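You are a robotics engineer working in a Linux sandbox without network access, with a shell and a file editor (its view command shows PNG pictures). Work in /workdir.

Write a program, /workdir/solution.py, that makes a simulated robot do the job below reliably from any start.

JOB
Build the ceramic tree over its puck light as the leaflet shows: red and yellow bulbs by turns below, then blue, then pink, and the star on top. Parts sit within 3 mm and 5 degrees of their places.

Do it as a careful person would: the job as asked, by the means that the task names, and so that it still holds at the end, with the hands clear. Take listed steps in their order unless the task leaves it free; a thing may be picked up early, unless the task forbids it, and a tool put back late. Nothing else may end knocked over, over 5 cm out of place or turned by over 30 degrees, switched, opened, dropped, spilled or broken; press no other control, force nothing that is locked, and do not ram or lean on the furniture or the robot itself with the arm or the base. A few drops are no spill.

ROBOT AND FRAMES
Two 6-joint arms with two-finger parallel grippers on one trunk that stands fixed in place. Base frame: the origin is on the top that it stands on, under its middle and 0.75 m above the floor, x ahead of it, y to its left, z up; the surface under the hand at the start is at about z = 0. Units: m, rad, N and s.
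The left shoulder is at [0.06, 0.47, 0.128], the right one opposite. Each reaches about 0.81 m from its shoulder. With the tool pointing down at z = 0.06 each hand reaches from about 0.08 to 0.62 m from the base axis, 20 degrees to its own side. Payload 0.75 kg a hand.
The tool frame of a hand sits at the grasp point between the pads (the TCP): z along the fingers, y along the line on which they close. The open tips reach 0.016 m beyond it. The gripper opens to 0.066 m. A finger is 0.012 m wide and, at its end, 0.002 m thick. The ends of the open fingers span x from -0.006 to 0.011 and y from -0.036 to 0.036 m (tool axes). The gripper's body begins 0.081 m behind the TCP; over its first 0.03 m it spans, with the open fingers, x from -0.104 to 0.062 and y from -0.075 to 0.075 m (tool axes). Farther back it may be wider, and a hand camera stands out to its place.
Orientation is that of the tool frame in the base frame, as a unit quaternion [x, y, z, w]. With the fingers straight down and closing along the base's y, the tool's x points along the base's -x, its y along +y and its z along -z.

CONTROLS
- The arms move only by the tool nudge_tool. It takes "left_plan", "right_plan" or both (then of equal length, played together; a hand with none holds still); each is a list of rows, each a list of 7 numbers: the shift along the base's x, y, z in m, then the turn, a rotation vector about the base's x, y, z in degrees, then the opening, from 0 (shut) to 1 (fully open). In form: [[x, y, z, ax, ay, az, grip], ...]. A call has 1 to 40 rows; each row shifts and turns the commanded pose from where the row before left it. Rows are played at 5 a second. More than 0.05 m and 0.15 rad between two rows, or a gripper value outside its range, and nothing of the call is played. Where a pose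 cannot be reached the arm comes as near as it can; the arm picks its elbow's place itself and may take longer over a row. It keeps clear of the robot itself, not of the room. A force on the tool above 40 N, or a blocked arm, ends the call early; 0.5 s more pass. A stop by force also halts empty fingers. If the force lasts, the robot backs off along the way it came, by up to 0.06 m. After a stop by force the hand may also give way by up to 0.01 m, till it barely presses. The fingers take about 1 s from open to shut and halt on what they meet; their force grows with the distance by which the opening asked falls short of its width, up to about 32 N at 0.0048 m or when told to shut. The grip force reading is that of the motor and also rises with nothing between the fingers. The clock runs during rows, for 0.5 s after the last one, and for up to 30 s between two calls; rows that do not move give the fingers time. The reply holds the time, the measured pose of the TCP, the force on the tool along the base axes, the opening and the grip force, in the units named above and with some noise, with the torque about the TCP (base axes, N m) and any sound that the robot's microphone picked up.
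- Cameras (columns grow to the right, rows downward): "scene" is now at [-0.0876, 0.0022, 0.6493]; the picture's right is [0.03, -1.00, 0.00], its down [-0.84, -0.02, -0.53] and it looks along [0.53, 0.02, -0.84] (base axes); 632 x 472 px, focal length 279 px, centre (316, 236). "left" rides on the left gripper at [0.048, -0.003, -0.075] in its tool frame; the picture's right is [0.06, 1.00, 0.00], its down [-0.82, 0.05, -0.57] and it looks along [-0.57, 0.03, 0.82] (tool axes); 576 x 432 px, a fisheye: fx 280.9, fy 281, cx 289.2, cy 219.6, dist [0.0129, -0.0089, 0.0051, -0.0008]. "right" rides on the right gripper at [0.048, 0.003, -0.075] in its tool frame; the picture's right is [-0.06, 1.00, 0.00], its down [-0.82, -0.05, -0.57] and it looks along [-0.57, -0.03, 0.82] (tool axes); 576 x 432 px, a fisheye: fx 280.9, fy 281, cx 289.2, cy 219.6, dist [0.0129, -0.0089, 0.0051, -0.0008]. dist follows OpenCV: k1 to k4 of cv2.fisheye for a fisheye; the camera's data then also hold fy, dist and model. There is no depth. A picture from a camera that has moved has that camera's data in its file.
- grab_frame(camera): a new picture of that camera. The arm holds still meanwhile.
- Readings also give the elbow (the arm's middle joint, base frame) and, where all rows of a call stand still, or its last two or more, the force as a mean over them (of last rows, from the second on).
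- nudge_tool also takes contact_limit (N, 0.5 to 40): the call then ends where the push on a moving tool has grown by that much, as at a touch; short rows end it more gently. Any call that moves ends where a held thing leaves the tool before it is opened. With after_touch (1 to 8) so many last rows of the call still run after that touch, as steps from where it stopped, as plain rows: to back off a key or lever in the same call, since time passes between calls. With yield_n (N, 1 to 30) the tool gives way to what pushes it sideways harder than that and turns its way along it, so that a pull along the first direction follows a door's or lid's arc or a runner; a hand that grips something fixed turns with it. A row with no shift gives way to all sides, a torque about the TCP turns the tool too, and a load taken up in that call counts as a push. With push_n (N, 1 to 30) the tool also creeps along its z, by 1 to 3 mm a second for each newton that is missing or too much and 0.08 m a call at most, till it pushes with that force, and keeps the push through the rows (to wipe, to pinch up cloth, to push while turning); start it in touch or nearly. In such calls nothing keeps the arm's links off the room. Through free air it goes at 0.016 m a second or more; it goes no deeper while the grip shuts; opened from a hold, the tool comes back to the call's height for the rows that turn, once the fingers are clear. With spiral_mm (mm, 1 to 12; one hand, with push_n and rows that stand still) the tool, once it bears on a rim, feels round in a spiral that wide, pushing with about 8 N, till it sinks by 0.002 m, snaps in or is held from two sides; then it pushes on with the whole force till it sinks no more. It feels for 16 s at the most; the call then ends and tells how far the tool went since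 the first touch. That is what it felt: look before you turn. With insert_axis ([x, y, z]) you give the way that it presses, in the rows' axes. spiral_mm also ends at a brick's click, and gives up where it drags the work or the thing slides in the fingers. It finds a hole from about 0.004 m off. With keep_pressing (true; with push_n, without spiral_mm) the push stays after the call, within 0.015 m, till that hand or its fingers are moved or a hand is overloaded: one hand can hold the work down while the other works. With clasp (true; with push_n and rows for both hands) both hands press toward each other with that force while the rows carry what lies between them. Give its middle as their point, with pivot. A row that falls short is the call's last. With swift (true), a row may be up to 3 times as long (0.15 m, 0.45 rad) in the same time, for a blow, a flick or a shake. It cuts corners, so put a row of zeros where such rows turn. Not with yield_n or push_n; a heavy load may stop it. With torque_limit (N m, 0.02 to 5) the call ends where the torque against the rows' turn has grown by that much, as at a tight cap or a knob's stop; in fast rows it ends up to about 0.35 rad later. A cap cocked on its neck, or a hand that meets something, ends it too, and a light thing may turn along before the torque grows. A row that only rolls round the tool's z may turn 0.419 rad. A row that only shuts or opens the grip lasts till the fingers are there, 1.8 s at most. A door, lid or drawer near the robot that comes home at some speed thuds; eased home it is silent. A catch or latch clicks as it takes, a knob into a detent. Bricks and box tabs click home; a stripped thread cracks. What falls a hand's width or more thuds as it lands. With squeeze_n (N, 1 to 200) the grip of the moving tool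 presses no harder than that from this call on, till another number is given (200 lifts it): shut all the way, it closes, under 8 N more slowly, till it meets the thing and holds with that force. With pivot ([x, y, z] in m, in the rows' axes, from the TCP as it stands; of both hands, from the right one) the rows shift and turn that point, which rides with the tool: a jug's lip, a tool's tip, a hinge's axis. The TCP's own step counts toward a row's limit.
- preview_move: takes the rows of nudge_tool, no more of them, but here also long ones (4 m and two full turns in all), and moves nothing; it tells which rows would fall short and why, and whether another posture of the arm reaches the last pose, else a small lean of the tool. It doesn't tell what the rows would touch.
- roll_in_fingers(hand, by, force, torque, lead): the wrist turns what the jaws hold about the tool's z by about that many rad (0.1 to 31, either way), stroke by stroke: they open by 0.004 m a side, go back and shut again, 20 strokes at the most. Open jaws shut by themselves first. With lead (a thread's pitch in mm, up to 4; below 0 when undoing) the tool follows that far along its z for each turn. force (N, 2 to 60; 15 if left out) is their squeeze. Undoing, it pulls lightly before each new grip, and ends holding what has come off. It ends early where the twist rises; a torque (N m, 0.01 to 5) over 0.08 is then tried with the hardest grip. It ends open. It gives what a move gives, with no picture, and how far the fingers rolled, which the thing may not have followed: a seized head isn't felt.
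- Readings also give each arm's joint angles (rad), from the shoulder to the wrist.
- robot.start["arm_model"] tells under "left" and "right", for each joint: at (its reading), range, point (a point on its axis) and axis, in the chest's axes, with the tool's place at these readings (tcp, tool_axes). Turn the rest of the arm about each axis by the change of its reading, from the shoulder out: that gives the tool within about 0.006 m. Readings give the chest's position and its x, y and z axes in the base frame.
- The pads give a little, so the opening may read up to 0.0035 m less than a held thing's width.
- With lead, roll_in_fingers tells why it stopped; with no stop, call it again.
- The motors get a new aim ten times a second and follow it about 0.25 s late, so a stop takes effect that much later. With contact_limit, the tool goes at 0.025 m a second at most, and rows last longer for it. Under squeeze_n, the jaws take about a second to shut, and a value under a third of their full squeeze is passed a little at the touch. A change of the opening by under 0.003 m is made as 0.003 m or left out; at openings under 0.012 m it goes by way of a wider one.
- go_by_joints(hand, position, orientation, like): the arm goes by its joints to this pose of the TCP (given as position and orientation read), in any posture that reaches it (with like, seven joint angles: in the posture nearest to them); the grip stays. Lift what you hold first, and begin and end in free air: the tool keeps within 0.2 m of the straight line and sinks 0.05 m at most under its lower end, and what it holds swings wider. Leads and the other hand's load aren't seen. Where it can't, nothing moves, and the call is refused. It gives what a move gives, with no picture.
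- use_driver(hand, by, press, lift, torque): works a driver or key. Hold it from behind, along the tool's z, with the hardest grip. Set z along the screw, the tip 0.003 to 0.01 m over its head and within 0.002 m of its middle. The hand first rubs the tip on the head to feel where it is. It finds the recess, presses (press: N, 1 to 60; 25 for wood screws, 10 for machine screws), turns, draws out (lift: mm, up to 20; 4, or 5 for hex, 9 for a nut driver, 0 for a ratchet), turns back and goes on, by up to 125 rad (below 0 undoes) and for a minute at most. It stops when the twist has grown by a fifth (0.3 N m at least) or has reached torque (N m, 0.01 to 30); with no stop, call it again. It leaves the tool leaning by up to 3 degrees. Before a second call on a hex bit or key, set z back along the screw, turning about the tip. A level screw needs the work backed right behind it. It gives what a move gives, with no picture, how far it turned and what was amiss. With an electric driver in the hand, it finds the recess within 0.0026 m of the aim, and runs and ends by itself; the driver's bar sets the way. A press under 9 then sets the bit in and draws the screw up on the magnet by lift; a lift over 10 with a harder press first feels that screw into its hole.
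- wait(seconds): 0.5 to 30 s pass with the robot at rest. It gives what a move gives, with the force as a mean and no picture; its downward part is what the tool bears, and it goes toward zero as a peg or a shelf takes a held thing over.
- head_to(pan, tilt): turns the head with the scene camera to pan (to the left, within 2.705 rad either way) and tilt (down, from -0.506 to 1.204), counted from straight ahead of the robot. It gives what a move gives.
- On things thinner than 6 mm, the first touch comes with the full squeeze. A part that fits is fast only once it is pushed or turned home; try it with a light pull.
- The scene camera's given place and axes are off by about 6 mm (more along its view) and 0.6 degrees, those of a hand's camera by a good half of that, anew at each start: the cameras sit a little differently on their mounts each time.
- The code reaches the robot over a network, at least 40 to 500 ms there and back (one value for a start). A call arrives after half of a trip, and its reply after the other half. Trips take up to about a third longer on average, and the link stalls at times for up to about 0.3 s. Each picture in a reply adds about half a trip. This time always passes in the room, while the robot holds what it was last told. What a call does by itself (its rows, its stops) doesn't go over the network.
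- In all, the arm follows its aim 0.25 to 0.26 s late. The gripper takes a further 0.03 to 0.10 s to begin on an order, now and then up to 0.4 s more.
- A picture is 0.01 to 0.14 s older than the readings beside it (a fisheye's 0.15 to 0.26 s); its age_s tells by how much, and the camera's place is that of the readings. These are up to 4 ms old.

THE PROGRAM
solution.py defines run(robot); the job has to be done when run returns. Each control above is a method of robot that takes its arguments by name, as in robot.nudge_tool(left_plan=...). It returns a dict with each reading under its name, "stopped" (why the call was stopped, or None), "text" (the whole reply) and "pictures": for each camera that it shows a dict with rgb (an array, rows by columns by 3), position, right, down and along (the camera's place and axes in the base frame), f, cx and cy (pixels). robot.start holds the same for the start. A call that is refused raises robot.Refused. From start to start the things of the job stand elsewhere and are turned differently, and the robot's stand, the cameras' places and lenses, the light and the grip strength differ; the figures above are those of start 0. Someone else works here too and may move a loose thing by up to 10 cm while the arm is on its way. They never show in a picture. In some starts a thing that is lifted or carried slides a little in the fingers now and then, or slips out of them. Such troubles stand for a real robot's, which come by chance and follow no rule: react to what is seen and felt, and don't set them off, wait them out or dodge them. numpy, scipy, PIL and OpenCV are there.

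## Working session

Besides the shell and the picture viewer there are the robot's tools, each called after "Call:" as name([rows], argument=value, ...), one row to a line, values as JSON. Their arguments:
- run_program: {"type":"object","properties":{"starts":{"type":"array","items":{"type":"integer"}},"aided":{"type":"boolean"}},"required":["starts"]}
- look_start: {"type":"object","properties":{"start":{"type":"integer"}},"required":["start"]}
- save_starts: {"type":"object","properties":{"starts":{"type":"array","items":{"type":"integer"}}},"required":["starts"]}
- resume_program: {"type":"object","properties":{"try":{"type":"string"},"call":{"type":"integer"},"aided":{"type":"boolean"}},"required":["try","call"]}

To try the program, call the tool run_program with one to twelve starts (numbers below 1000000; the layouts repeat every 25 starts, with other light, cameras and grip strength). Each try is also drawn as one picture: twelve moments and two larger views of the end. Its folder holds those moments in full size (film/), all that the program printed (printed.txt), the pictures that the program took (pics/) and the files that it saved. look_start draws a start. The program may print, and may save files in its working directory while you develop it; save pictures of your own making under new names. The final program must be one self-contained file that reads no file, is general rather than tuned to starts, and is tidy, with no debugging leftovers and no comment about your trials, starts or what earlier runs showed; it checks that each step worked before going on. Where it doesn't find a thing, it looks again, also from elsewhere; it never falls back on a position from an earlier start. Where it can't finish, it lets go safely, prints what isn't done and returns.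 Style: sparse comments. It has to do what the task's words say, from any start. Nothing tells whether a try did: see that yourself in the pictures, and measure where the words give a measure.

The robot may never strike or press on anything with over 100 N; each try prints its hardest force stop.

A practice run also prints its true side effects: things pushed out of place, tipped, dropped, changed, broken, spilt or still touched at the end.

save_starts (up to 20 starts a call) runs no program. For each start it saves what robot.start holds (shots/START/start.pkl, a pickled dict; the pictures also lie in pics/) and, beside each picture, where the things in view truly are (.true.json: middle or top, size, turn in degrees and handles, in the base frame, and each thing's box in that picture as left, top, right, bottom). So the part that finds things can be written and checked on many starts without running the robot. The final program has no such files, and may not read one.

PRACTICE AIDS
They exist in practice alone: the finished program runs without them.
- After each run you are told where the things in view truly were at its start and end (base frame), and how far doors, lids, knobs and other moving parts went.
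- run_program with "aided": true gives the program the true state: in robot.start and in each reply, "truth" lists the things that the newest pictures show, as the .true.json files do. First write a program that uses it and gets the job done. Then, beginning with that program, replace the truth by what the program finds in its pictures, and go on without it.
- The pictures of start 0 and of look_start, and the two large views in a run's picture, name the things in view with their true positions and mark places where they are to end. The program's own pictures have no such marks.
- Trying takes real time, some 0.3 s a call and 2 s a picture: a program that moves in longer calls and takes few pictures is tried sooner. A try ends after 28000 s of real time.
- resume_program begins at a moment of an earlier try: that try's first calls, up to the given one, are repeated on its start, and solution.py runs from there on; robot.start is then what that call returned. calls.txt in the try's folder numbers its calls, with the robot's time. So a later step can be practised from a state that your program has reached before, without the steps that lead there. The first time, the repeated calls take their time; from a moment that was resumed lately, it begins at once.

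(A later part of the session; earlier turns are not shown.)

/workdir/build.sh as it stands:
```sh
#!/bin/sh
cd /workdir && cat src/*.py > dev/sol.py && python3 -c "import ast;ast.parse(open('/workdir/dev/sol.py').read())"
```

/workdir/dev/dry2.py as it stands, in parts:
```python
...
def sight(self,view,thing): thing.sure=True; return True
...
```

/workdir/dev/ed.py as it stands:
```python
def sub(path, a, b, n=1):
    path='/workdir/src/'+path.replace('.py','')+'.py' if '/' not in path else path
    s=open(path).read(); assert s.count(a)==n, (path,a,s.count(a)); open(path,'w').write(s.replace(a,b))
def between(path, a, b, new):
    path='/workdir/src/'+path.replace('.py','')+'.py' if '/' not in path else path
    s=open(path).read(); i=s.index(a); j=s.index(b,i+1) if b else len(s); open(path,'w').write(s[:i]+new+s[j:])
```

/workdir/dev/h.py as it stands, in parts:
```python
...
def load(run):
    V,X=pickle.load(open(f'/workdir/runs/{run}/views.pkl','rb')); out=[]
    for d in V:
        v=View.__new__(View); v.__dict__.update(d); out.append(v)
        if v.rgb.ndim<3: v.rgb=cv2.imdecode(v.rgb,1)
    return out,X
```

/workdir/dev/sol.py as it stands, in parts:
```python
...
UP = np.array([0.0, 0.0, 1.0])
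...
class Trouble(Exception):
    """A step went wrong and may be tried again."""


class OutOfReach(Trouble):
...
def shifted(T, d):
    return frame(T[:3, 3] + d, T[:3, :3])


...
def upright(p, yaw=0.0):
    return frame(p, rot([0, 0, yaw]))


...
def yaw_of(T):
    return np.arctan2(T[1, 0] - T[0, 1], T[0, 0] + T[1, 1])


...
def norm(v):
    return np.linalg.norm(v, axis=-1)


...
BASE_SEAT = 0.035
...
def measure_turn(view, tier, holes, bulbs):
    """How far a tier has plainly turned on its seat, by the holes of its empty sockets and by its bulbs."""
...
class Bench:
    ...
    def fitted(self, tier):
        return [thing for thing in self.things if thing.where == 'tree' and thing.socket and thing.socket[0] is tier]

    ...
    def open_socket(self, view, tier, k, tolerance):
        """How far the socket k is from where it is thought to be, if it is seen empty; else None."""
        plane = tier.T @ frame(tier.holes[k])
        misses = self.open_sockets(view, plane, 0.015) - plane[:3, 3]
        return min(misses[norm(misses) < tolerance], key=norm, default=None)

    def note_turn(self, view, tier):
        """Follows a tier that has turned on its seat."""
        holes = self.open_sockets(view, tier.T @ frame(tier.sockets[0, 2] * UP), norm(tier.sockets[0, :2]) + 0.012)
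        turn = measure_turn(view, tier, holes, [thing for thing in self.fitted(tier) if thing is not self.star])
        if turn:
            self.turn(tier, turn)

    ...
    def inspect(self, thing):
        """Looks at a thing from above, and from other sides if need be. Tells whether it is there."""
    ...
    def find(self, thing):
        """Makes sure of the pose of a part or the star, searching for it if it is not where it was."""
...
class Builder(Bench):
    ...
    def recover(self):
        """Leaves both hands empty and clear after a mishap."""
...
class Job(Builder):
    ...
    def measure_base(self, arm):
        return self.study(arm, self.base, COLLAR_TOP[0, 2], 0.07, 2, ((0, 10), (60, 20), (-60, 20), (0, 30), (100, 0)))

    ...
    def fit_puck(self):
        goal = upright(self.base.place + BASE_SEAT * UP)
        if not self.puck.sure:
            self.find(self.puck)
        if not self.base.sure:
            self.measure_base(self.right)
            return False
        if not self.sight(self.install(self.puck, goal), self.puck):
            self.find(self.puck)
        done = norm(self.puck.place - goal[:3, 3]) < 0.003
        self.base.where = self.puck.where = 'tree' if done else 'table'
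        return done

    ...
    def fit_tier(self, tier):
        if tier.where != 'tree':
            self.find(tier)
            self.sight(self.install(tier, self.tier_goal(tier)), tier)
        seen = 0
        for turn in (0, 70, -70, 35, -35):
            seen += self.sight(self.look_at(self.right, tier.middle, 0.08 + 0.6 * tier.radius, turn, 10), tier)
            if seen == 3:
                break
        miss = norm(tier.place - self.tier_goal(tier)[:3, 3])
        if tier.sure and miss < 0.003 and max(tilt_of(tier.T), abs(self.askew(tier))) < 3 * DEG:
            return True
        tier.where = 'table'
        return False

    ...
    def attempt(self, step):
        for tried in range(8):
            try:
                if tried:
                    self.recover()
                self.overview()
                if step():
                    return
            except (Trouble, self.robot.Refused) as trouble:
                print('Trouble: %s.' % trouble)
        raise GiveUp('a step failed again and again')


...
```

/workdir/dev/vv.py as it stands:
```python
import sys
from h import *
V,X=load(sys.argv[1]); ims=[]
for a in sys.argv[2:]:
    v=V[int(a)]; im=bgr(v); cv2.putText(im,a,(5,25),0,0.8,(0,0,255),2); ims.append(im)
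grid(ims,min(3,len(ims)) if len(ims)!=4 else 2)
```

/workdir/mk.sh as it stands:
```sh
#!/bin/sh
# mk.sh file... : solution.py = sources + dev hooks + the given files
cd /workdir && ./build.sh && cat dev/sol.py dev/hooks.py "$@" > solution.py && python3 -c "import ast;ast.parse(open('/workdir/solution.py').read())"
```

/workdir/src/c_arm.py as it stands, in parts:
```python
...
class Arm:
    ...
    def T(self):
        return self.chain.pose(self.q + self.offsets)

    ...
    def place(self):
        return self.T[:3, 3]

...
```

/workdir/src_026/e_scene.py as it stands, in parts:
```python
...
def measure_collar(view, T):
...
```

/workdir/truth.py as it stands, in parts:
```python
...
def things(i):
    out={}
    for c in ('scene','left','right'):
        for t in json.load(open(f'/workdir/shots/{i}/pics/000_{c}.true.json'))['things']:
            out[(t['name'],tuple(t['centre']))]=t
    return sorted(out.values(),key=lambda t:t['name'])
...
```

```bash
cd /workdir/dev; cp ../src_026/d_parts.py ../src/d_parts.py; cat ../truth.py; python3 - <<'E'
from h import *
print(list(things(0))[:2] if isinstance(things(0),list) else list(things(0).items())[:2])
E
```

```text
import json,pickle
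def things(i):
    out={}
    for c in ('scene','left','right'):
        for t in json.load(open(f'/workdir/shots/{i}/pics/000_{c}.true.json'))['things']:
            out[(t['name'],tuple(t['centre']))]=t
    return sorted(out.values(),key=lambda t:t['name'])
def start(i): return pickle.load(open(f'/workdir/shots/{i}/start.pkl','rb'))
[{'name': 'blue peg bulb', 'centre': [0.223, -0.243, 0.026], 'size': [0.013, 0.013, 0.037], 'yaw': -90.0, 'tilt': 0, 'foot_top_z': [0.007, 0.044], 'box': [387, -23, 406, -7]}, {'name': 'blue peg bulb', 'centre': [0.265, -0.327, 0.026], 'size': [0.013, 0.013, 0.037], 'yaw': -90.0, 'tilt': 0, 'foot_top_z': [0.007, 0.044], 'box': [321, 5, 333, 17]}]
```

```bash
cd /workdir/dev; python3 - <<'E'
from h import *
for i in range(25):
    out=[]
    for k in things(i):
        if 'bulb' in k['name']:
            p=np.array(k['centre']); r=norm(p[:2]-[0.06,-0.47])
            if r<0.17: out.append('%d%s'%(r*1000,'L' if p[2]<0.01 else 'S' if p[2]<0.022 else 'R'))
    if out: print(i,out,end='; ')
E
cat t54.py; python3 t54.py 026_start20; python3 t54.py 026_start4; cat ../src/e_scene.py | sed -n '/def measure_turn/,/^def /p'
```

```text
2 ['131S', '160S']; 3 ['163S']; 4 ['137L']; 5 ['145S']; 7 ['125L']; 9 ['136L']; 11 ['151R']; 13 ['168S']; 14 ['144S']; 16 ['149S']; 17 ['150S']; 19 ['124S']; 21 ['127S']; 22 ['117S']; 23 ['148L']; 24 ['166S']; from h import *
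import sys
for run in sys.argv[1:]:
    V,X=load(run); L=open(f'/workdir/runs/{run}/log.txt').read().split('\n'); n=0; ev={}
    for l in L:
        if l.startswith(' view'): n=int(l.split()[1])
        if 'TURNED' in l: ev.setdefault(n,[]).append(l.strip())
    last={}; print('==',run)
    for n,v in enumerate(V):
        ch=[]
        for t in v.truth or []:
            if 'tier' in t['name'] and t['centre'][2]>0.06 and v.thing is None or 'tier' in t['name'] and t['centre'][2]>0.06 and 'tier' not in v.thing:
                k=t['name'][:3]
                if k in last and abs(t['yaw']-last[k])>0.6: ch.append('%s %+.1f'%(k,t['yaw']-last[k]))
                if k not in last or ch: last[k]=t['yaw']
        if ch or n in ev: print(n,v.tag,'truth:',ch,'prog:',ev.get(n))
== 026_start20
46 aim/lower truth: [] prog: ['TURNED large tier -0.8']
47 install/fit_ornament truth: ['lar -1.0'] prog: None
48 look_at/<genexpr> truth: [] prog: ['TURNED large tier -1.1']
51 install/fit_ornament truth: [] prog: ['TURNED large tier 0.8']
70 install/fit_ornament truth: ['med -1.0'] prog: None
73 install/fit_ornament truth: [] prog: ['TURNED medium tier -1.3']
92 install/fit_ornament truth: ['sma +1.0'] prog: ['TURNED small tier 5.6']
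94 aim/lower truth: [] prog: ['TURNED small tier -6.7']
95 install/fit_ornament truth: ['sma -1.0'] prog: None
97 look_at/fit_bulbs truth: [] prog: ['TURNED small tier 2.1']
== 026_start4
42 install/fit_ornament truth: ['lar -1.0'] prog: None
48 install/fit_ornament truth: ['lar +1.0'] prog: None
67 install/fit_ornament truth: ['med -2.0'] prog: ['TURNED medium tier -1.2']
70 install/fit_ornament truth: ['med -2.0'] prog: None
72 aim/lower truth: [] prog: ['TURNED medium tier -2.2']
81 look_at/fit_bulbs truth: [] prog: ['TURNED medium tier 4.1']
82 look_at/fit_bulbs truth: ['med +4.0'] prog: None
94 install/fit_ornament truth: ['sma +1.0'] prog: None
97 install/fit_ornament truth: ['sma +2.0'] prog: ['TURNED small tier 5.2']
100 install/fit_ornament truth: ['sma +1.0'] prog: None
101 look_at/fit_bulbs truth: [] prog: ['TURNED small tier -2.3']
102 look_at/fit_bulbs truth: [] prog: ['TURNED small tier -2.9']
103 look_at/fit_bulbs truth: ['sma -4.0'] prog: None
def measure_turn(view, tier, holes, bulbs):
    """How far a tier has plainly turned on its seat, by the holes of its empty sockets and by its bulbs."""
    ring, flat = norm(tier.sockets[0, :2]), np.array([1, 1j, 0])
    holes, sockets = apply(inv(tier.T), holes) @ flat, tier.sockets @ flat
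    turns = np.arange(-30, 31) * tier.symmetry / 60
    poses = [tier.T @ upright((0, 0, 0), turn) for turn in turns]
    misses = np.abs(holes[:, None, None] - np.exp(1j * turns)[:, None] * sockets)
    votes = 1.5 * np.clip(1.5 - misses.min(2) / 0.003, 0, 1).sum(0) + 0.6 * (np.abs(turns) * ring < 0.003)
    for bulb in bulbs:
        core = apply(inv(tier.T) @ bulb.T, lathe([(4.5, 16), (4.5, 23), (2.5, 30)], 8))
        votes += sample(view.masks[bulb.colour].astype(np.float32), view.project([apply(T, core) for T in poses])).mean(1)
    k = ndimage.uniform_filter1d(votes, 3).argmax()
    pairs = [(holes[i], sockets[j]) for i, j in np.argwhere(misses[:, k] < 0.0045)]
    for bulb in bulbs:
        quality, T = measure_coloured(view, bulb, poses[k] @ inv(tier.T) @ bulb.T, 0.003, freedoms((2, 2, 0)))
        if quality > 0.55:
            pairs.append((apply(inv(tier.T), T[:3, 3]) @ flat, sockets[bulb.socket[1]]))
    if not pairs:
        return 0.0
    # The camera's place may be a little off too, so a shift is fitted along with the turn.
    seen, model = np.array(pairs).T * [[np.exp(-1j * turns[k])], [1]]
    A, miss = np.c_[1j * model, 1 + 0 * model, 1j + 0 * model] / 0.0007, (seen - model) / 0.0007
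    covariance = np.linalg.inv((A.conj().T @ A).real + np.diag([0, 1, 1]) / 0.0015 ** 2)
    turn = turns[k] + covariance[0] @ (A.conj().T @ miss).real
    return turn if abs(turn) > 2 * np.sqrt(covariance[0, 0]) else 0.0


def measure_puck(view, T, reach, freedom, across=UP):
```

```bash
cd /workdir; cat vv.py; python3 vv.py 026_start20 92 93 94 97; grep -n -A28 "view 91 " runs/026_start20/log.txt | cut -c1-170; cat dev/t59.py
```

```text
764: view 91 aim/lower right 939.0 dt 1.4 crept [0.1 0.1 0.2]
765-  measure_held (True, 'grip point', array([ 2.2, -0. , 10.7]), 'change', array([ 1. , -0. , -0.2, -0. ,  1.3, -0. ]))
766-  find_seat [0.3 2.7 0. ]
767-   move lower r [346.5 -52.  191.9] err [ 0.9 -1.3  1.1  0.1 -0.1 -0.1] w 11.8 F [-0.5 -2.2 -1. ] 942.1  
768-   move settle r [345.  -51.  188.1] err [-0.6 -0.3 -0.7 -0.   0.1 -0.1] w 11.8 F [-2.5 -2.2 -2.2] 943.7  
769-   move insert r [346.3 -50.2 183.2] err [ 0.7  0.5 -0.6  0.1 -0.1  0.2] w 11.8 F [-0.5 -0.4 -1.6] 945.6  
770-   move insert r [345.7 -50.2 179.5] err [ 0.1  0.4 -0.8 -0.1  0.1 -0.2] w 11.8 F [-1.3 -0.8 -0.9] 947.3  
771-   move insert r [346.1 -50.  176.5] err [ 0.5  0.6 -0.8  0.  -0.   0.1] w 11.8 F [1.3 2.7 2. ] 948.9  
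772-  SINK pink bulb True [ 0.5  0.6  0.7  0.  -0.   0.1]
773-   move let_go r [346.  -50.  176.6] err [0. 0. 0. 0. 0. 0.] w 23.7 F [ 0.5  0.3 -0.5] 950.5  
774-   move let_go r [345.7 -50.5 213.3] err [-0.3 -0.5  1.7  0.2 -0.1  0.1] w 23.7 F [-2.4 -3.5 -3.1] 953.1  
775- view 92 install/fit_ornament right 956.1 dt 3.0 crept [0.1 0.  1.5]
776-  TURNED small tier 5.6
777-   fit pink bulb 0.7 [-0.4  0.   0.   0.   0.   0. ]
778-  seated ('pink bulb', 0, True)
779-STEP fit_bulb ['small tier'] 956.1
780-  plan ('pink bulb', np.float64(0.78), 'right', 0)
781-  plan ('pink bulb', np.float64(0.78), 'right', 0)
782-  plan ('pink bulb', np.float64(0.78), 'right', 0)
783-   move travel r [ 120.8 -242.3   65.4] err [ 2.2  1.  -0.1 -0.   0.1  0.1] w 28.8 F [0.  0.1 0.5] 966.3  
784- view 93 approach/pick right 966.3 dt 0.0 crept [0. 0. 0.]
785-   fit pink bulb 0.82 [ 0.7  0.4 -0.3  0.   0.   0. ]
786-   fit pink bulb 0.8 [0.7 0.3 0.  0.  0.  0. ]
787-  sight ('pink bulb', np.True_, array([ 118.7, -245. ,   -0. ,    0. ,    0. ,    0. ]), 'moved', array([0.7, 0.3, 0. , 0. , 0. , 0. ]))
788-   move settle r [ 118.7 -244.1   55.6] err [-0.7 -1.1 -0.9 -0.3 -0.1  0. ] w 28.8 F [ 0.8 -1.6  0.2] 969.0  
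789-   move close_on r [ 118.6 -243.2   34.7] err [-0.7 -0.2  0.1 -0.3  0.2  0.2] w 28.8 F [-0.3  0.9  0.5] 970.9  
790-   move settle r [ 119.5 -243.3   30.5] err [ 0.2 -0.2  0.  -0.1 -0.1 -0.3] w 28.8 F [ 0.   0.6 -0.2] 972.5  
791-   move close_on r [ 118.7 -243.2   30.8] err [0. 0. 0. 0. 0. 0.] w 11.8 F [-0.4  0.9  1.5] 974.9  
792-   move pick r [ 119.7 -243.    42.9] err [ 0.3  0.1  0.4  0.6 -0.2 -0. ] w 11.8 F [-1.  -0.3 -0.7] 976.8  
"""new turn estimate against the truth, on logged views"""
from h import *
import sys
class B(Bench):
    def __init__(s):
        s.tiers=Bench(Fake(start(0))).tiers
b=B(); R={}
for run in sys.argv[1:]:
    V,X=load(run); final={n:T for n,w,s,T in X['things'] if 'tier' in n and w=='tree'}
    tv=[{t['name']:t for t in v.truth or []} for v in V]
    for tier in b.tiers: tier.put(final.get(tier.name,frame([5,5,0])),True,'tree')
    for ti,tier in enumerate(b.tiers):
        if tier.name not in final: continue
        key=tier.name.replace(' ',' tree '); T0=final[tier.name]; errs=[]
        for n,v in enumerate(V):
            t=tv[n].get(key)
            if not t or t['centre'][2]<0.06 or v.side!='right' or not v.tag.startswith(('aim','install/fit_orn','look_at/fit_bulbs','look_at/<g')) or v.thing and 'tier' in v.thing: continue
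            up=[x for x in v.truth if 'tier' in x['name'] and x['centre'][2]>t['centre'][2]+0.01]
            if up and 'fit_bulbs' not in v.tag: continue
            y=yaw_of(T0); y+=wrap((t['yaw']+90)*DEG-y,tier.symmetry); true=upright(T0[:3,3],y); out=[]
            for off in (0,6):
                tier.put(true@upright((0,0,0),-off*DEG),True,'tree'); bulbs=[]
                for x in v.truth:
                    if 'bulb' in x['name'] and 'rack' not in x['name'] and abs(x['centre'][2]-(0.059,0.115,0.163)[ti])<0.003:
                        k=norm(apply(true,tier.sockets)[:,:2]-x['centre'][:2]).argmin(); u=Bulb(x['name'].split()[0]); u.socket=tier,k; u.put(tier.seat(k),True,'tree'); bulbs.append(u)
                holes=b.open_sockets(v,tier.T@frame(tier.sockets[0,2]*UP),norm(tier.sockets[0,:2])+0.012)
                out.append(np.degrees(measure_turn(v,tier,holes,bulbs)))
            errs.append('%s%s/%.0f'%(v.tag[0].upper() if 'fit_bulbs' not in v.tag else 'O','%.1f'%out[0] if out[0] else '0',out[1]))
        print(run[4:],tier.name[:3],' '.join(errs))cat: vv.py: No such file or directory
python3.13: can't open file '/workdir/vv.py': [Errno 2] No such file or directory
```

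View /workdir/v/a.png

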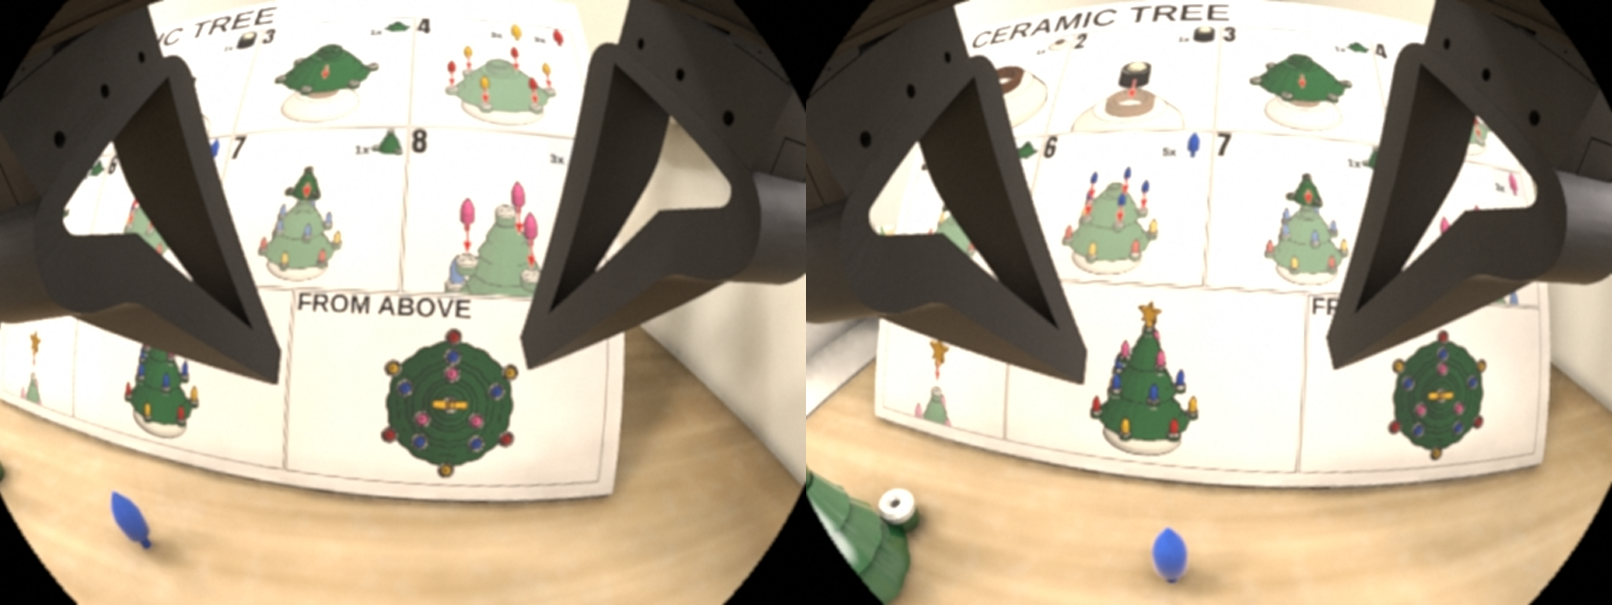

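```bash
cd /workdir/dev; python3 vv.py 026_start20 91 92 94 97; grep -n -B22 "view 91 " ../runs/026_start20/log.txt | grep -v "move\|plan" | cut -c1-170; grep -n "note_holes ('small" ../runs/026_start20/log.txt | tail -5| cut -c1-170;  python3 - <<'E'
from h import *
V,X=load('026_start20')
for n in (88,91,92,94,97):
    print(n,[(t['name'][:5],t['centre'],t['yaw'],t['tilt']) for t in V[n].truth if t['centre'][2]>0.15], V[n].q)
print([(n,T[:3,3],np.degrees(yaw_of(T))) for n,w,s,T in X['things'] if 'tier' in n or 'base' in n or 'pink' in n])
E
```

```text
742- view 89 install/fit_ornament right 905.7 dt 0.0 crept [0. 0. 0.]
743-   fit pink bulb 0.76 [0.9 2.2 0.  0.  0.  0. ]
744-  seated ('pink bulb', 2, True)
745-STEP fit_bulb ['small tier'] 905.7
751- view 90 approach/pick right 914.1 dt 0.0 crept [0. 0. 0.]
752-   fit pink bulb 0.78 [ 0.2  0.2 -0.3  0.   0.   0. ]
753-   fit pink bulb 0.76 [ 0.1  0.1 -0.   0.   0.   0. ]
764: view 91 aim/lower right 939.0 dt 1.4 crept [0.1 0.1 0.2]
678:  note_holes ('small tier', True, array([ 455.3, -168.6,   -0.1,    0.1,   -0.1,  -21.3]), array([-0.4, -0.3,  0.7,  0.1,  0.4, -0.1]))
698:  note_holes ('small tier', True, array([310.5, -52.8, 140.9,   0.2,  -0. ,  -0.7]), array([-0.4, -0.3,  0.7,  0.1,  0.4, -0.1]))
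702:  note_holes ('small tier', True, array([310.6, -52.8, 140.7,   0.2,  -0. ,  -0.7]), array([-0.4, -0.3,  0.6,  0.1,  0.4, -0.1]))
706:  note_holes ('small tier', True, array([310.6, -52.7, 140.8,   0.2,   0. ,  -0.7]), array([-0.4, -0.3,  0.6,  0.1,  0.4, -0.1]))
710:  note_holes ('small tier', True, array([310.6, -52.9, 141.1,   0.2,  -0.1,  -0.6]), array([-0.4, -0.3,  0.6,  0.1,  0.4, -0.1]))
88 [('small', [0.307, -0.044, 0.174], 30.0, 0), ('pink ', [0.283, -0.114, 0.194], -63.0, 0)] [ 0.896 -0.231  2.088  0.419  0.597  2.524]
91 [('small', [0.308, -0.042, 0.174], 30.0, 0), ('pink ', [0.293, -0.08, 0.163], -63.0, 0)] [ 0.984  0.555  0.838 -0.007  1.733 -2.161]
92 [('small', [0.307, -0.042, 0.174], 31.0, 0), ('pink ', [0.293, -0.08, 0.163], -63.0, 0)] [ 0.974  0.596  0.731  0.012  1.804 -2.169]
94 [('small', [0.307, -0.042, 0.174], 31.0, 0), ('pink ', [0.293, -0.08, 0.163], -63.0, 0), ('pink ', [0.292, -0.024, 0.191], -171.0, 0), ('pink ', [0.347, -0.047, 0.163], 54.0, 0)] [ 1.092  0.536  0.873 -0.     1.714  1.948]
97 [('small', [0.308, -0.042, 0.174], 30.0, 0), ('pink ', [0.293, -0.08, 0.163], -63.0, 0), ('pink ', [0.293, -0.016, 0.163], -178.0, 0)] [ 1.194  0.229  1.058 -0.262  1.604  0.813]
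[('base', array([ 0.309, -0.052,  0.   ]), np.float64(2.778415976077171e-09)), ('large tier', array([ 0.309, -0.052,  0.036]), np.float64(0.055593443657449115)), ('medium tier', array([ 0.31 , -0.052,  0.091]), np.float64(-1.506162281714928)), ('small tier', array([ 0.311, -0.053,  0.141]), np.float64(0.4128775195932696)), ('pink bulb', array([ 0.292, -0.085,  0.145]), np.float64(0.4128775195932696)), ('pink bulb', array([ 0.347, -0.053,  0.145]), np.float64(0.4128775195932696)), ('pink bulb', array([ 0.292, -0.021,  0.145]), np.float64(0.4128775195932696))]
```

View /workdir/v/a.png

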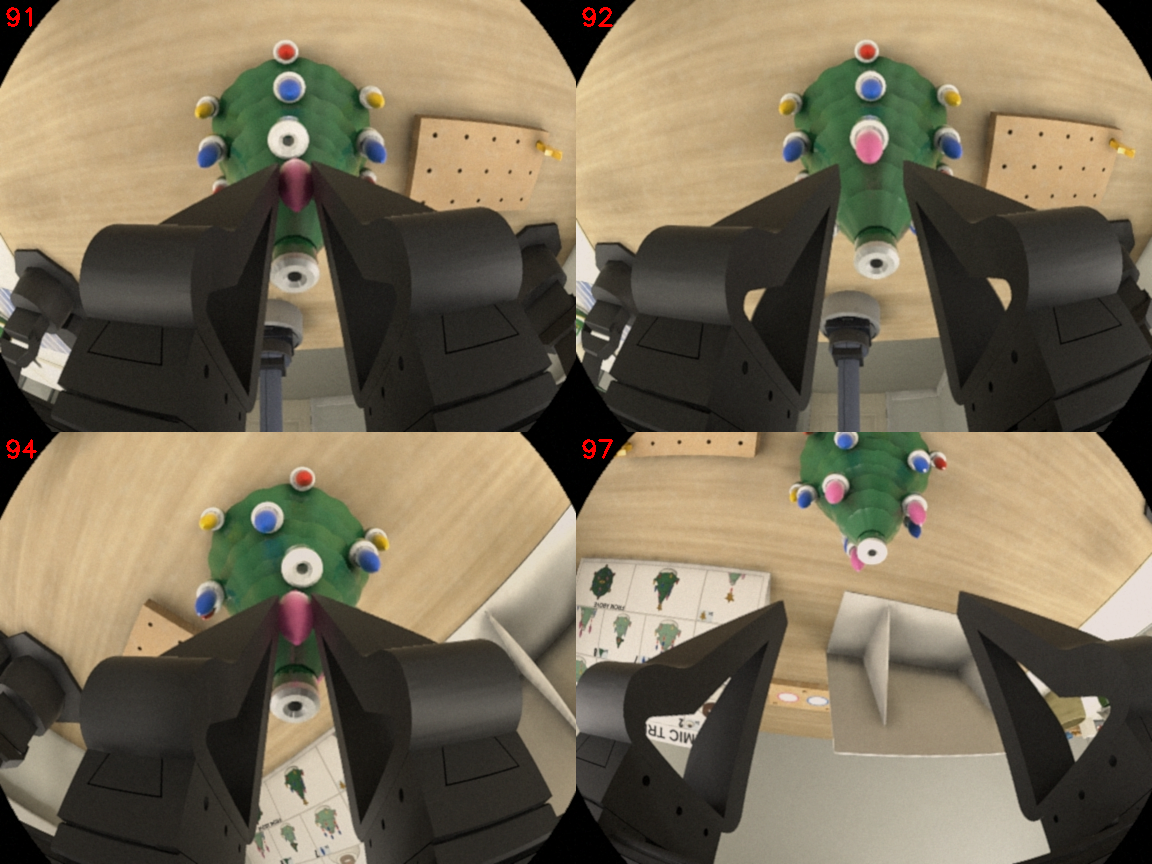

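```bash
cd /workdir/dev; cat > e2.py <<'E'
from ed import *
sub('e_scene','''def measure_turn(view, tier, holes, bulbs):
    """How far a tier has plainly turned on its seat, by the holes of its empty sockets and by its bulbs."""''','''def measure_turn(view, tier, holes, bulbs, centre):
    """How far a tier has plainly turned on its seat, by its empty sockets, its bulbs and, if seen, its centre."""''')
sub('e_scene','''    # The camera's place may be a little off too, so a shift is fitted along with the turn.
''','''    # The camera's place may be a little off too, so a shift is fitted along with the turn.
    if centre is not None:
        pairs.append((centre @ tier.T[:3, :3] @ flat, 0))
''')
sub('e_scene',"np.diag([0, 1, 1]) / 0.0015 ** 2","np.diag([0, 1, 1]) / 0.002 ** 2")
sub('g_bench','''        turn = measure_turn(view, tier, holes, [thing for thing in self.fitted(tier) if thing is not self.star])
''','''        centre = self.open_socket(view, tier, 3, 0.006) if tier is self.tiers[-1] else None
        turn = measure_turn(view, tier, holes, [thing for thing in self.fitted(tier) if thing is not self.star], centre)
''')
E
python3 e2.py; cd ..; ./build.sh; cd dev; sed -i 's/measure_turn(v,tier,holes,bulbs)/measure_turn(v,tier,holes,bulbs,b.open_socket(v,tier,3,0.006) if ti==2 else None)/' t59.py; time python3 t59.py 026_start20 026_start4 026_start19 026_start24 026_start16 026_start17 026_start18 025_start13 025_start12; cat t55.py; python3 t55.py 026_start{16,17,18,19,20,24,4}
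```

```text
start20 lar A0/6 A0/6 I0/6 A0/6 I0/6 A0/6 I0/6 A0/6 I0/6 A0/5 I0/6 L-0.8/5 A0/6 I0/6 O0/6 O0/6 O0/6 O0/6 O0/6 O0/0 O0/6 O0/0
start20 med A0/6 I0/6 A0/6 I0/6 A0/6 I0/6 A0/5 I0/6 A0/6 I0/0 O-0.8/5 O-0.7/5 O-0.9/5 O-1.4/5 O-0.7/5 O-1.1/5
start20 sma A0/5 I0/6 A0/7 I0/0 A0/5 I0/6 O0/5 O0/6 A0/6 I0/6 L0/6 L0/5 O0/0 O0/6
start4 lar A0/6 I0/7 A0/6 I0/6 A0/7 I0/7 A0/7 I0/7 A0/7 I0/6 A0/7 I0/7 O0.6/7 O0.7/7 O0/6 O0/7 O0/6 O0/7 O0/6 O0/0 O0/7 O0/0 O0/7 O0/0
start4 med A0/7 I1.2/7 A0/7 I0/8 A1.1/7 I1.3/7 A1.4/7 I0/7 A0/6 I0/6 O0/6 O0.8/7 O0.8/7 O1.2/7 O0/7 O0/7 O0/7 O0/6 O0/7 O0/6
start4 sma A0/7 I0/7 A0/9 I0/7 A0/8 I0/7 O0/6 O0/8 O0/7 O0/8 A0/7 I0/6 O0/6 O0/7
start19 lar A0/7 I0/7 A0.8/7 I0.8/7 A1.1/7 I1.0/7 A0/6 I0/6 A0/6 I0/7 A0/6 I0/7 O0.5/6 O0.5/7 O0/7 O0/6 O0/6 O0/7 O0/7 O0/7
start19 med A0/6 I0/6 A0/6 I0/7 A0/7 I0/7 A0/4 I0/5 O0.7/7 O0.9/7 O0/7 O0/7 O0.8/7 O0/7
start19 sma A0/6 I0/5 A0/6 I0/6 A0/6 I0/5 O0/5 O0/6 A0/5 I0/5 O0/0 O0/6
start24 lar A0/6 I0/6 A0/6 I0/6 A0/7 I0/7 A0/7 I0/6 A0/6 I0/6 A0/6 I0/7 O0.9/7 O0.7/7 O0/7 O0/7 O0/7 O0/7 O0/6 O0/0
start24 med A0/6 A0/6 I0/7 A0/7 I0/7 A0/6 I0/6 A0/6 I0/6 A0/7 I0/6 O0/6 O0/6 O0/6 O0/5 O0/6 O0/6
start24 sma A0/6 I0/7 A0/6 I0/6 A0/7 I0/6 O0/6 O0/6 A0/6 A0/6 I0/6 O0/6 O0/7
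start16 lar A0/6 I0/6 A0/7 I0/6 A0/6 I0/6 A0/7 I0/7 A0/6 I0/7 A0/7 I0/6 O0/6 O0/6 O0/6 O0/7 O0/6 O0/0 O0/6 O0/0
start16 med A0/6 A0/6 I0/7 A0/6 I0/6 A0/6 I0/6 A0/7 I0/6 A0/7 I0/7 O0.6/7 O0.7/7 O0/6 O-1.0/5 O0/6 O0/5
start16 sma A0/6 I0/6 A0/6 I0/0 A0/6 I0/7 O0/6 O0/6 A0/6 I0/6 O0/0 O0/7
start17 lar A0.9/7 I0/6 A0/6 I0/6 A0/6 I0/7 A0/6 I0/6 A0/6 I0/0 A0/7 I0/7 O0.7/7 O0.5/6 O0.8/7 O0/6 O0.8/7 O0/0 O0.9/7 O0/0
start17 med A0/7 I0/7 A0/6 I0/7 A0/7 I0/6 A0/6 I0/7 A0/6 I0/6 O0/6 O0/6 O0/6 O0/6 O0/6 O0/6
start17 sma A0/7 A0/7 A0/7 I0/6 A0/6 A0/6 I0/7 A0/7 I0/0 O0/7 O0/7 A0/7 I0/0 O0/0 O0/0
start18 lar A0/6 I0/6 A0/6 I0/6 A0/6 I0/6 A0/6 A0/6 I-0.7/5 A0/6 I0/5 A0/6 I0/6 O-0.6/5 O-0.5/6 O0/6 O0/6 O0/5 O0/6 O0/6 O0/6
start18 med A0/6 I0/6 A0/5 I0/5 A0/5 I0/6 A0/7 A0/7 I0/6 A0/7 I0/6 O0/7 O0/7 O0.9/7 O0/7 O0.8/7 O0/7
start18 sma A0/6 A0/6 A0/6 A0/6 A0/7 I0/7 A0/7 A0/7 A0/7 A0/6 A0/6 I0/7 A0/7 I0/6 O0/6 O0/7 A0/6 I0/6 O0/6 O0/7
start13 lar A0/6 I0.8/7 A0.9/7 I0/7 A0/7 I0/7 A0/6 I0/6 A0/6 I0/6 A0/6 I0/7 O0.6/7 O0.6/7 O0/6 O1.1/7 O0/6 O1.0/7 O0/5 O1.1/7 O0/6 O0.9/7
start13 med A0/6 I0/7 A1.3/7 I0/6 A0/6 I0/6 A0/6 I0/6 O0/6 O0/6 O0/7 O0/6 O0/6 O0/6 O0/6 O0/6
start13 sma A0/6 A0/6 I0/6 A0/6 I1.4/7 A0/7 I0/7 O0/6 O0/7 O0/6 O0/7 A0/7 I0/7 O0/6 O0/7
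start12 lar A0/6 I0/6 A0/6 I0/6 A0/6 I0/6 A0/6 I0/6 A0/6 I0/6 A0/6 I0/6 O0/6 O0/6 O0/6 O0/6 O0/6 O0.8/7 O0/6 O0/6
start12 med A0/6 I0/5 A0/6 I0/6 A0/6 I0/7 L0/7 L0/7 A0/5 I0/7 A0/8 I0/6 O0/6 O0/7 O0/6 O0/7 O0/6 O0/6
start12 sma A0/6 A0/6 I0/6 A0/5 I0/5 A0/6 I0/0 O0/6 O0/6 A0/6 I0/6 O0/0 O0/6
from h import *
import sys
for run in sys.argv[1:]:
    V,X=load(run); last={}
    for v in V:
        for t in v.truth or []:
            if 'bulb' not in t['name']: last[t['name']]=t
    print(run,{k[:6]:(t['yaw'],t['tilt']) for k,t in last.items()}, {n[:5]:round(np.degrees(yaw_of(T)),1) for n,w,s,T in X['things'] if 'tier' in n or 'star' in n})
026_start16 {'puck l': (65.0, 0), 'large ': (90.0, 0), 'medium': (-90.0, 0), 'small ': (151.0, 0), 'tree b': (-90.0, 0), 'leafle': (90.0, 0), 'tree s': (-90.0, 0)} {'large': np.float64(0.5), 'mediu': np.float64(-0.3), 'small': np.float64(1.5), 'star': np.float64(1.5)}
026_start17 {'puck l': (97.0, 0), 'large ': (-149.0, 0), 'medium': (-163.0, 0), 'small ': (-92.0, 0), 'tree b': (-90.0, 0), 'leafle': (-95.0, 0), 'tree s': (-90.0, 0)} {'large': np.float64(1.3), 'mediu': np.float64(-0.9), 'small': np.float64(-2.1), 'star': np.float64(-2.1)}
026_start18 {'puck l': (-115.0, 0), 'large ': (-150.0, 0), 'medium': (-163.0, 0), 'small ': (31.0, 0), 'tree s': (-88.0, 0), 'tree b': (-90.0, 0), 'leafle': (-82.0, 0)} {'large': np.float64(-0.1), 'mediu': np.float64(-0.4), 'small': np.float64(0.0), 'star': np.float64(0.0)}
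026_start19 {'puck l': (-74.0, 0), 'large ': (89.0, 0), 'medium': (-165.0, 0), 'small ': (-91.0, 0), 'tree s': (-90.0, 0), 'leafle': (90.0, 0), 'tree b': (-90.0, 0)} {'large': np.float64(-0.4), 'mediu': np.float64(-2.1), 'small': np.float64(-1.2), 'star': np.float64(-1.2)}
026_start20 {'puck l': (-140.0, 0), 'large ': (-30.0, 0), 'medium': (-19.0, 0), 'small ': (30.0, 0), 'tree s': (-90.0, 0)} {'large': np.float64(0.1), 'mediu': np.float64(-1.5), 'small': np.float64(0.4), 'star': np.float64(0.4)}
026_start24 {'puck l': (-17.0, 0), 'large ': (-148.0, 0), 'medium': (-87.0, 0), 'small ': (153.0, 0)} {'large': np.float64(2.7), 'mediu': np.float64(2.6), 'small': np.float64(3.0), 'star': np.float64(3.0)}
026_start4 {'puck l': (66.0, 0), 'large ': (90.0, 0), 'medium': (-91.0, 0), 'small ': (-91.0, 0), 'tree s': (-90.0, 0), 'leafle': (-94.0, 0)} {'large': np.float64(0.3), 'mediu': np.float64(0.2), 'small': np.float64(0.1), 'star': np.float64(0.1)}
real	0m43.402s
user	0m42.126s
sys	0m0.564s
```

```bash
cd /workdir/dev; sed -n '/^def measure_collar/,/^def /p' ../src/e_scene.py; cat > t62.py <<'E'
from h import *
import glob
for run in sorted(glob.glob('/workdir/runs/02[56]_start*')):
    run=run.split('/')[-1]; V,X=load(run); B=[T for n,w,s,T in X['things'] if n=='base'][0]
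    for v in V:
        if v.tag=='install/fit_puck':
            out=[]
            for off in ([0,0,0],[0.006,0,0],[0,-0.012,0]):
                T=measure_collar(v,shifted(B,off)); out.append(None if T is None else ((T-B)[:2,3]*1000).round(1))
            print(run,v.side,out)
E
python3 t62.py
```

```text
def measure_collar(view, T):
    a, b = chroma(cv2.GaussianBlur(view.colours, (0, 0), 1.0))
    ring = cv2.morphologyEx(((a > 0.1) & (view.colours[..., 1] < 150)).astype(np.uint8), cv2.MORPH_OPEN, np.ones((3, 3)))
    T, score = search(view, {'brown': ring, 'white': classes(view)['white']},
                      [(lathe([(24, 51), (26, 49)], 18), 'brown', 1), (lathe([(40, 35), (50, 30)], 18), 'white', 0.6)],
                      near=T[:3, 3], step=0.003)
    T, share = fit_solid(view, view.colours[..., 1:].sum(2), COLLAR, T, freedoms((4, 4, 0)), (7, 4, 3), 20)
    return T if score > 0.8 and share > 0.55 else None


def measure_rack(views, T):
025_start12 left [array([ 0.6, -0. ]), array([ 0.6, -0. ]), array([ 0.6, -0. ])]
025_start13 right [array([0.7, 0.1]), array([0.7, 0.1]), array([0.7, 0.1])]
025_start14 right [array([0.1, 0.6]), array([0.1, 0.6]), array([0.1, 0.6])]
025_start21 right [array([0.9, 1. ]), array([0.9, 1. ]), array([0.9, 1. ])]
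025_start22 right [array([ 0.4, -0.2]), array([ 0.4, -0.2]), array([ 0.4, -0.2])]
025_start4 right [array([-0.9,  0.6]), array([-0.9,  0.6]), array([-0.9,  0.6])]
025_start6 right [array([0.6, 0.2]), array([0.6, 0.2]), array([0.6, 0.2])]
025_start7 right [array([-0.8,  0.3]), array([-0.8,  0.3]), array([-0.8,  0.3])]
026_start16 right [array([ 0.5, -0.1]), array([ 0.5, -0.1]), array([ 0.5, -0.1])]
026_start17 right [array([-0.1,  0.7]), array([-0.1,  0.7]), array([-0.1,  0.7])]
026_start18 right [None, None, None]
026_start19 right [array([-0.8, -0.2]), array([-0.8, -0.2]), array([-0.8, -0.2])]
026_start20 right [array([-0.3,  0.3]), array([-0.3,  0.3]), array([-0.3,  0.3])]
026_start23 left [None, None, None]
026_start24 left [None, None, None]
026_start4 right [array([-0.7,  0.4]), array([-0.7,  0.4]), array([-0.7,  0.4])]
```

```bash
cd /workdir/dev; cat > e3.py <<'E'
from ed import *
sub('i_tree','''            self.find(tier)
            self.sight(self.install''','''            self.find(tier)
            if self.retrying and tier is self.tiers[0] and tier.place[2] < 0.01:
                self.inspect(self.base)
            self.sight(self.install''')
sub('i_tree','''        goal = upright(self.base.place + BASE_SEAT * UP)
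        if not self.puck.sure:
            self.find(self.puck)
        if not self.base.sure:
            self.measure_base(self.right)
            return False
''','''        if self.retrying:
            self.find(self.base)
        if not self.puck.sure:
            self.find(self.puck)
        goal = upright(self.base.place + BASE_SEAT * UP)
''')
sub('i_tree','''            try:
                if tried:
                    self.recover()''','''            self.retrying = tried > 0
            try:
                if self.retrying:
                    self.recover()''')
sub('i_tree','''and may be tried again."""
''','''and may be tried again."""
    retrying = False
''')
E
python3 e3.py; cd ..; ./mk.sh dev/full.py; cd dev; time python3 dry2.py 0 7 21
```

```text
== start 0
The tree is built.
costly 
sim 688 s, cpu 27 s, views 95
== start 7
The tree is built.
costly yel:5.81/90 blu:2.51/54
sim 748 s, cpu 29 s, views 97
== start 21
redo fit_bulb 258.3
The tree is built.
costly yel:6.64/90
sim 798 s, cpu 36 s, views 101
real	1m32.536s
user	1m31.523s
sys	0m0.253s
```

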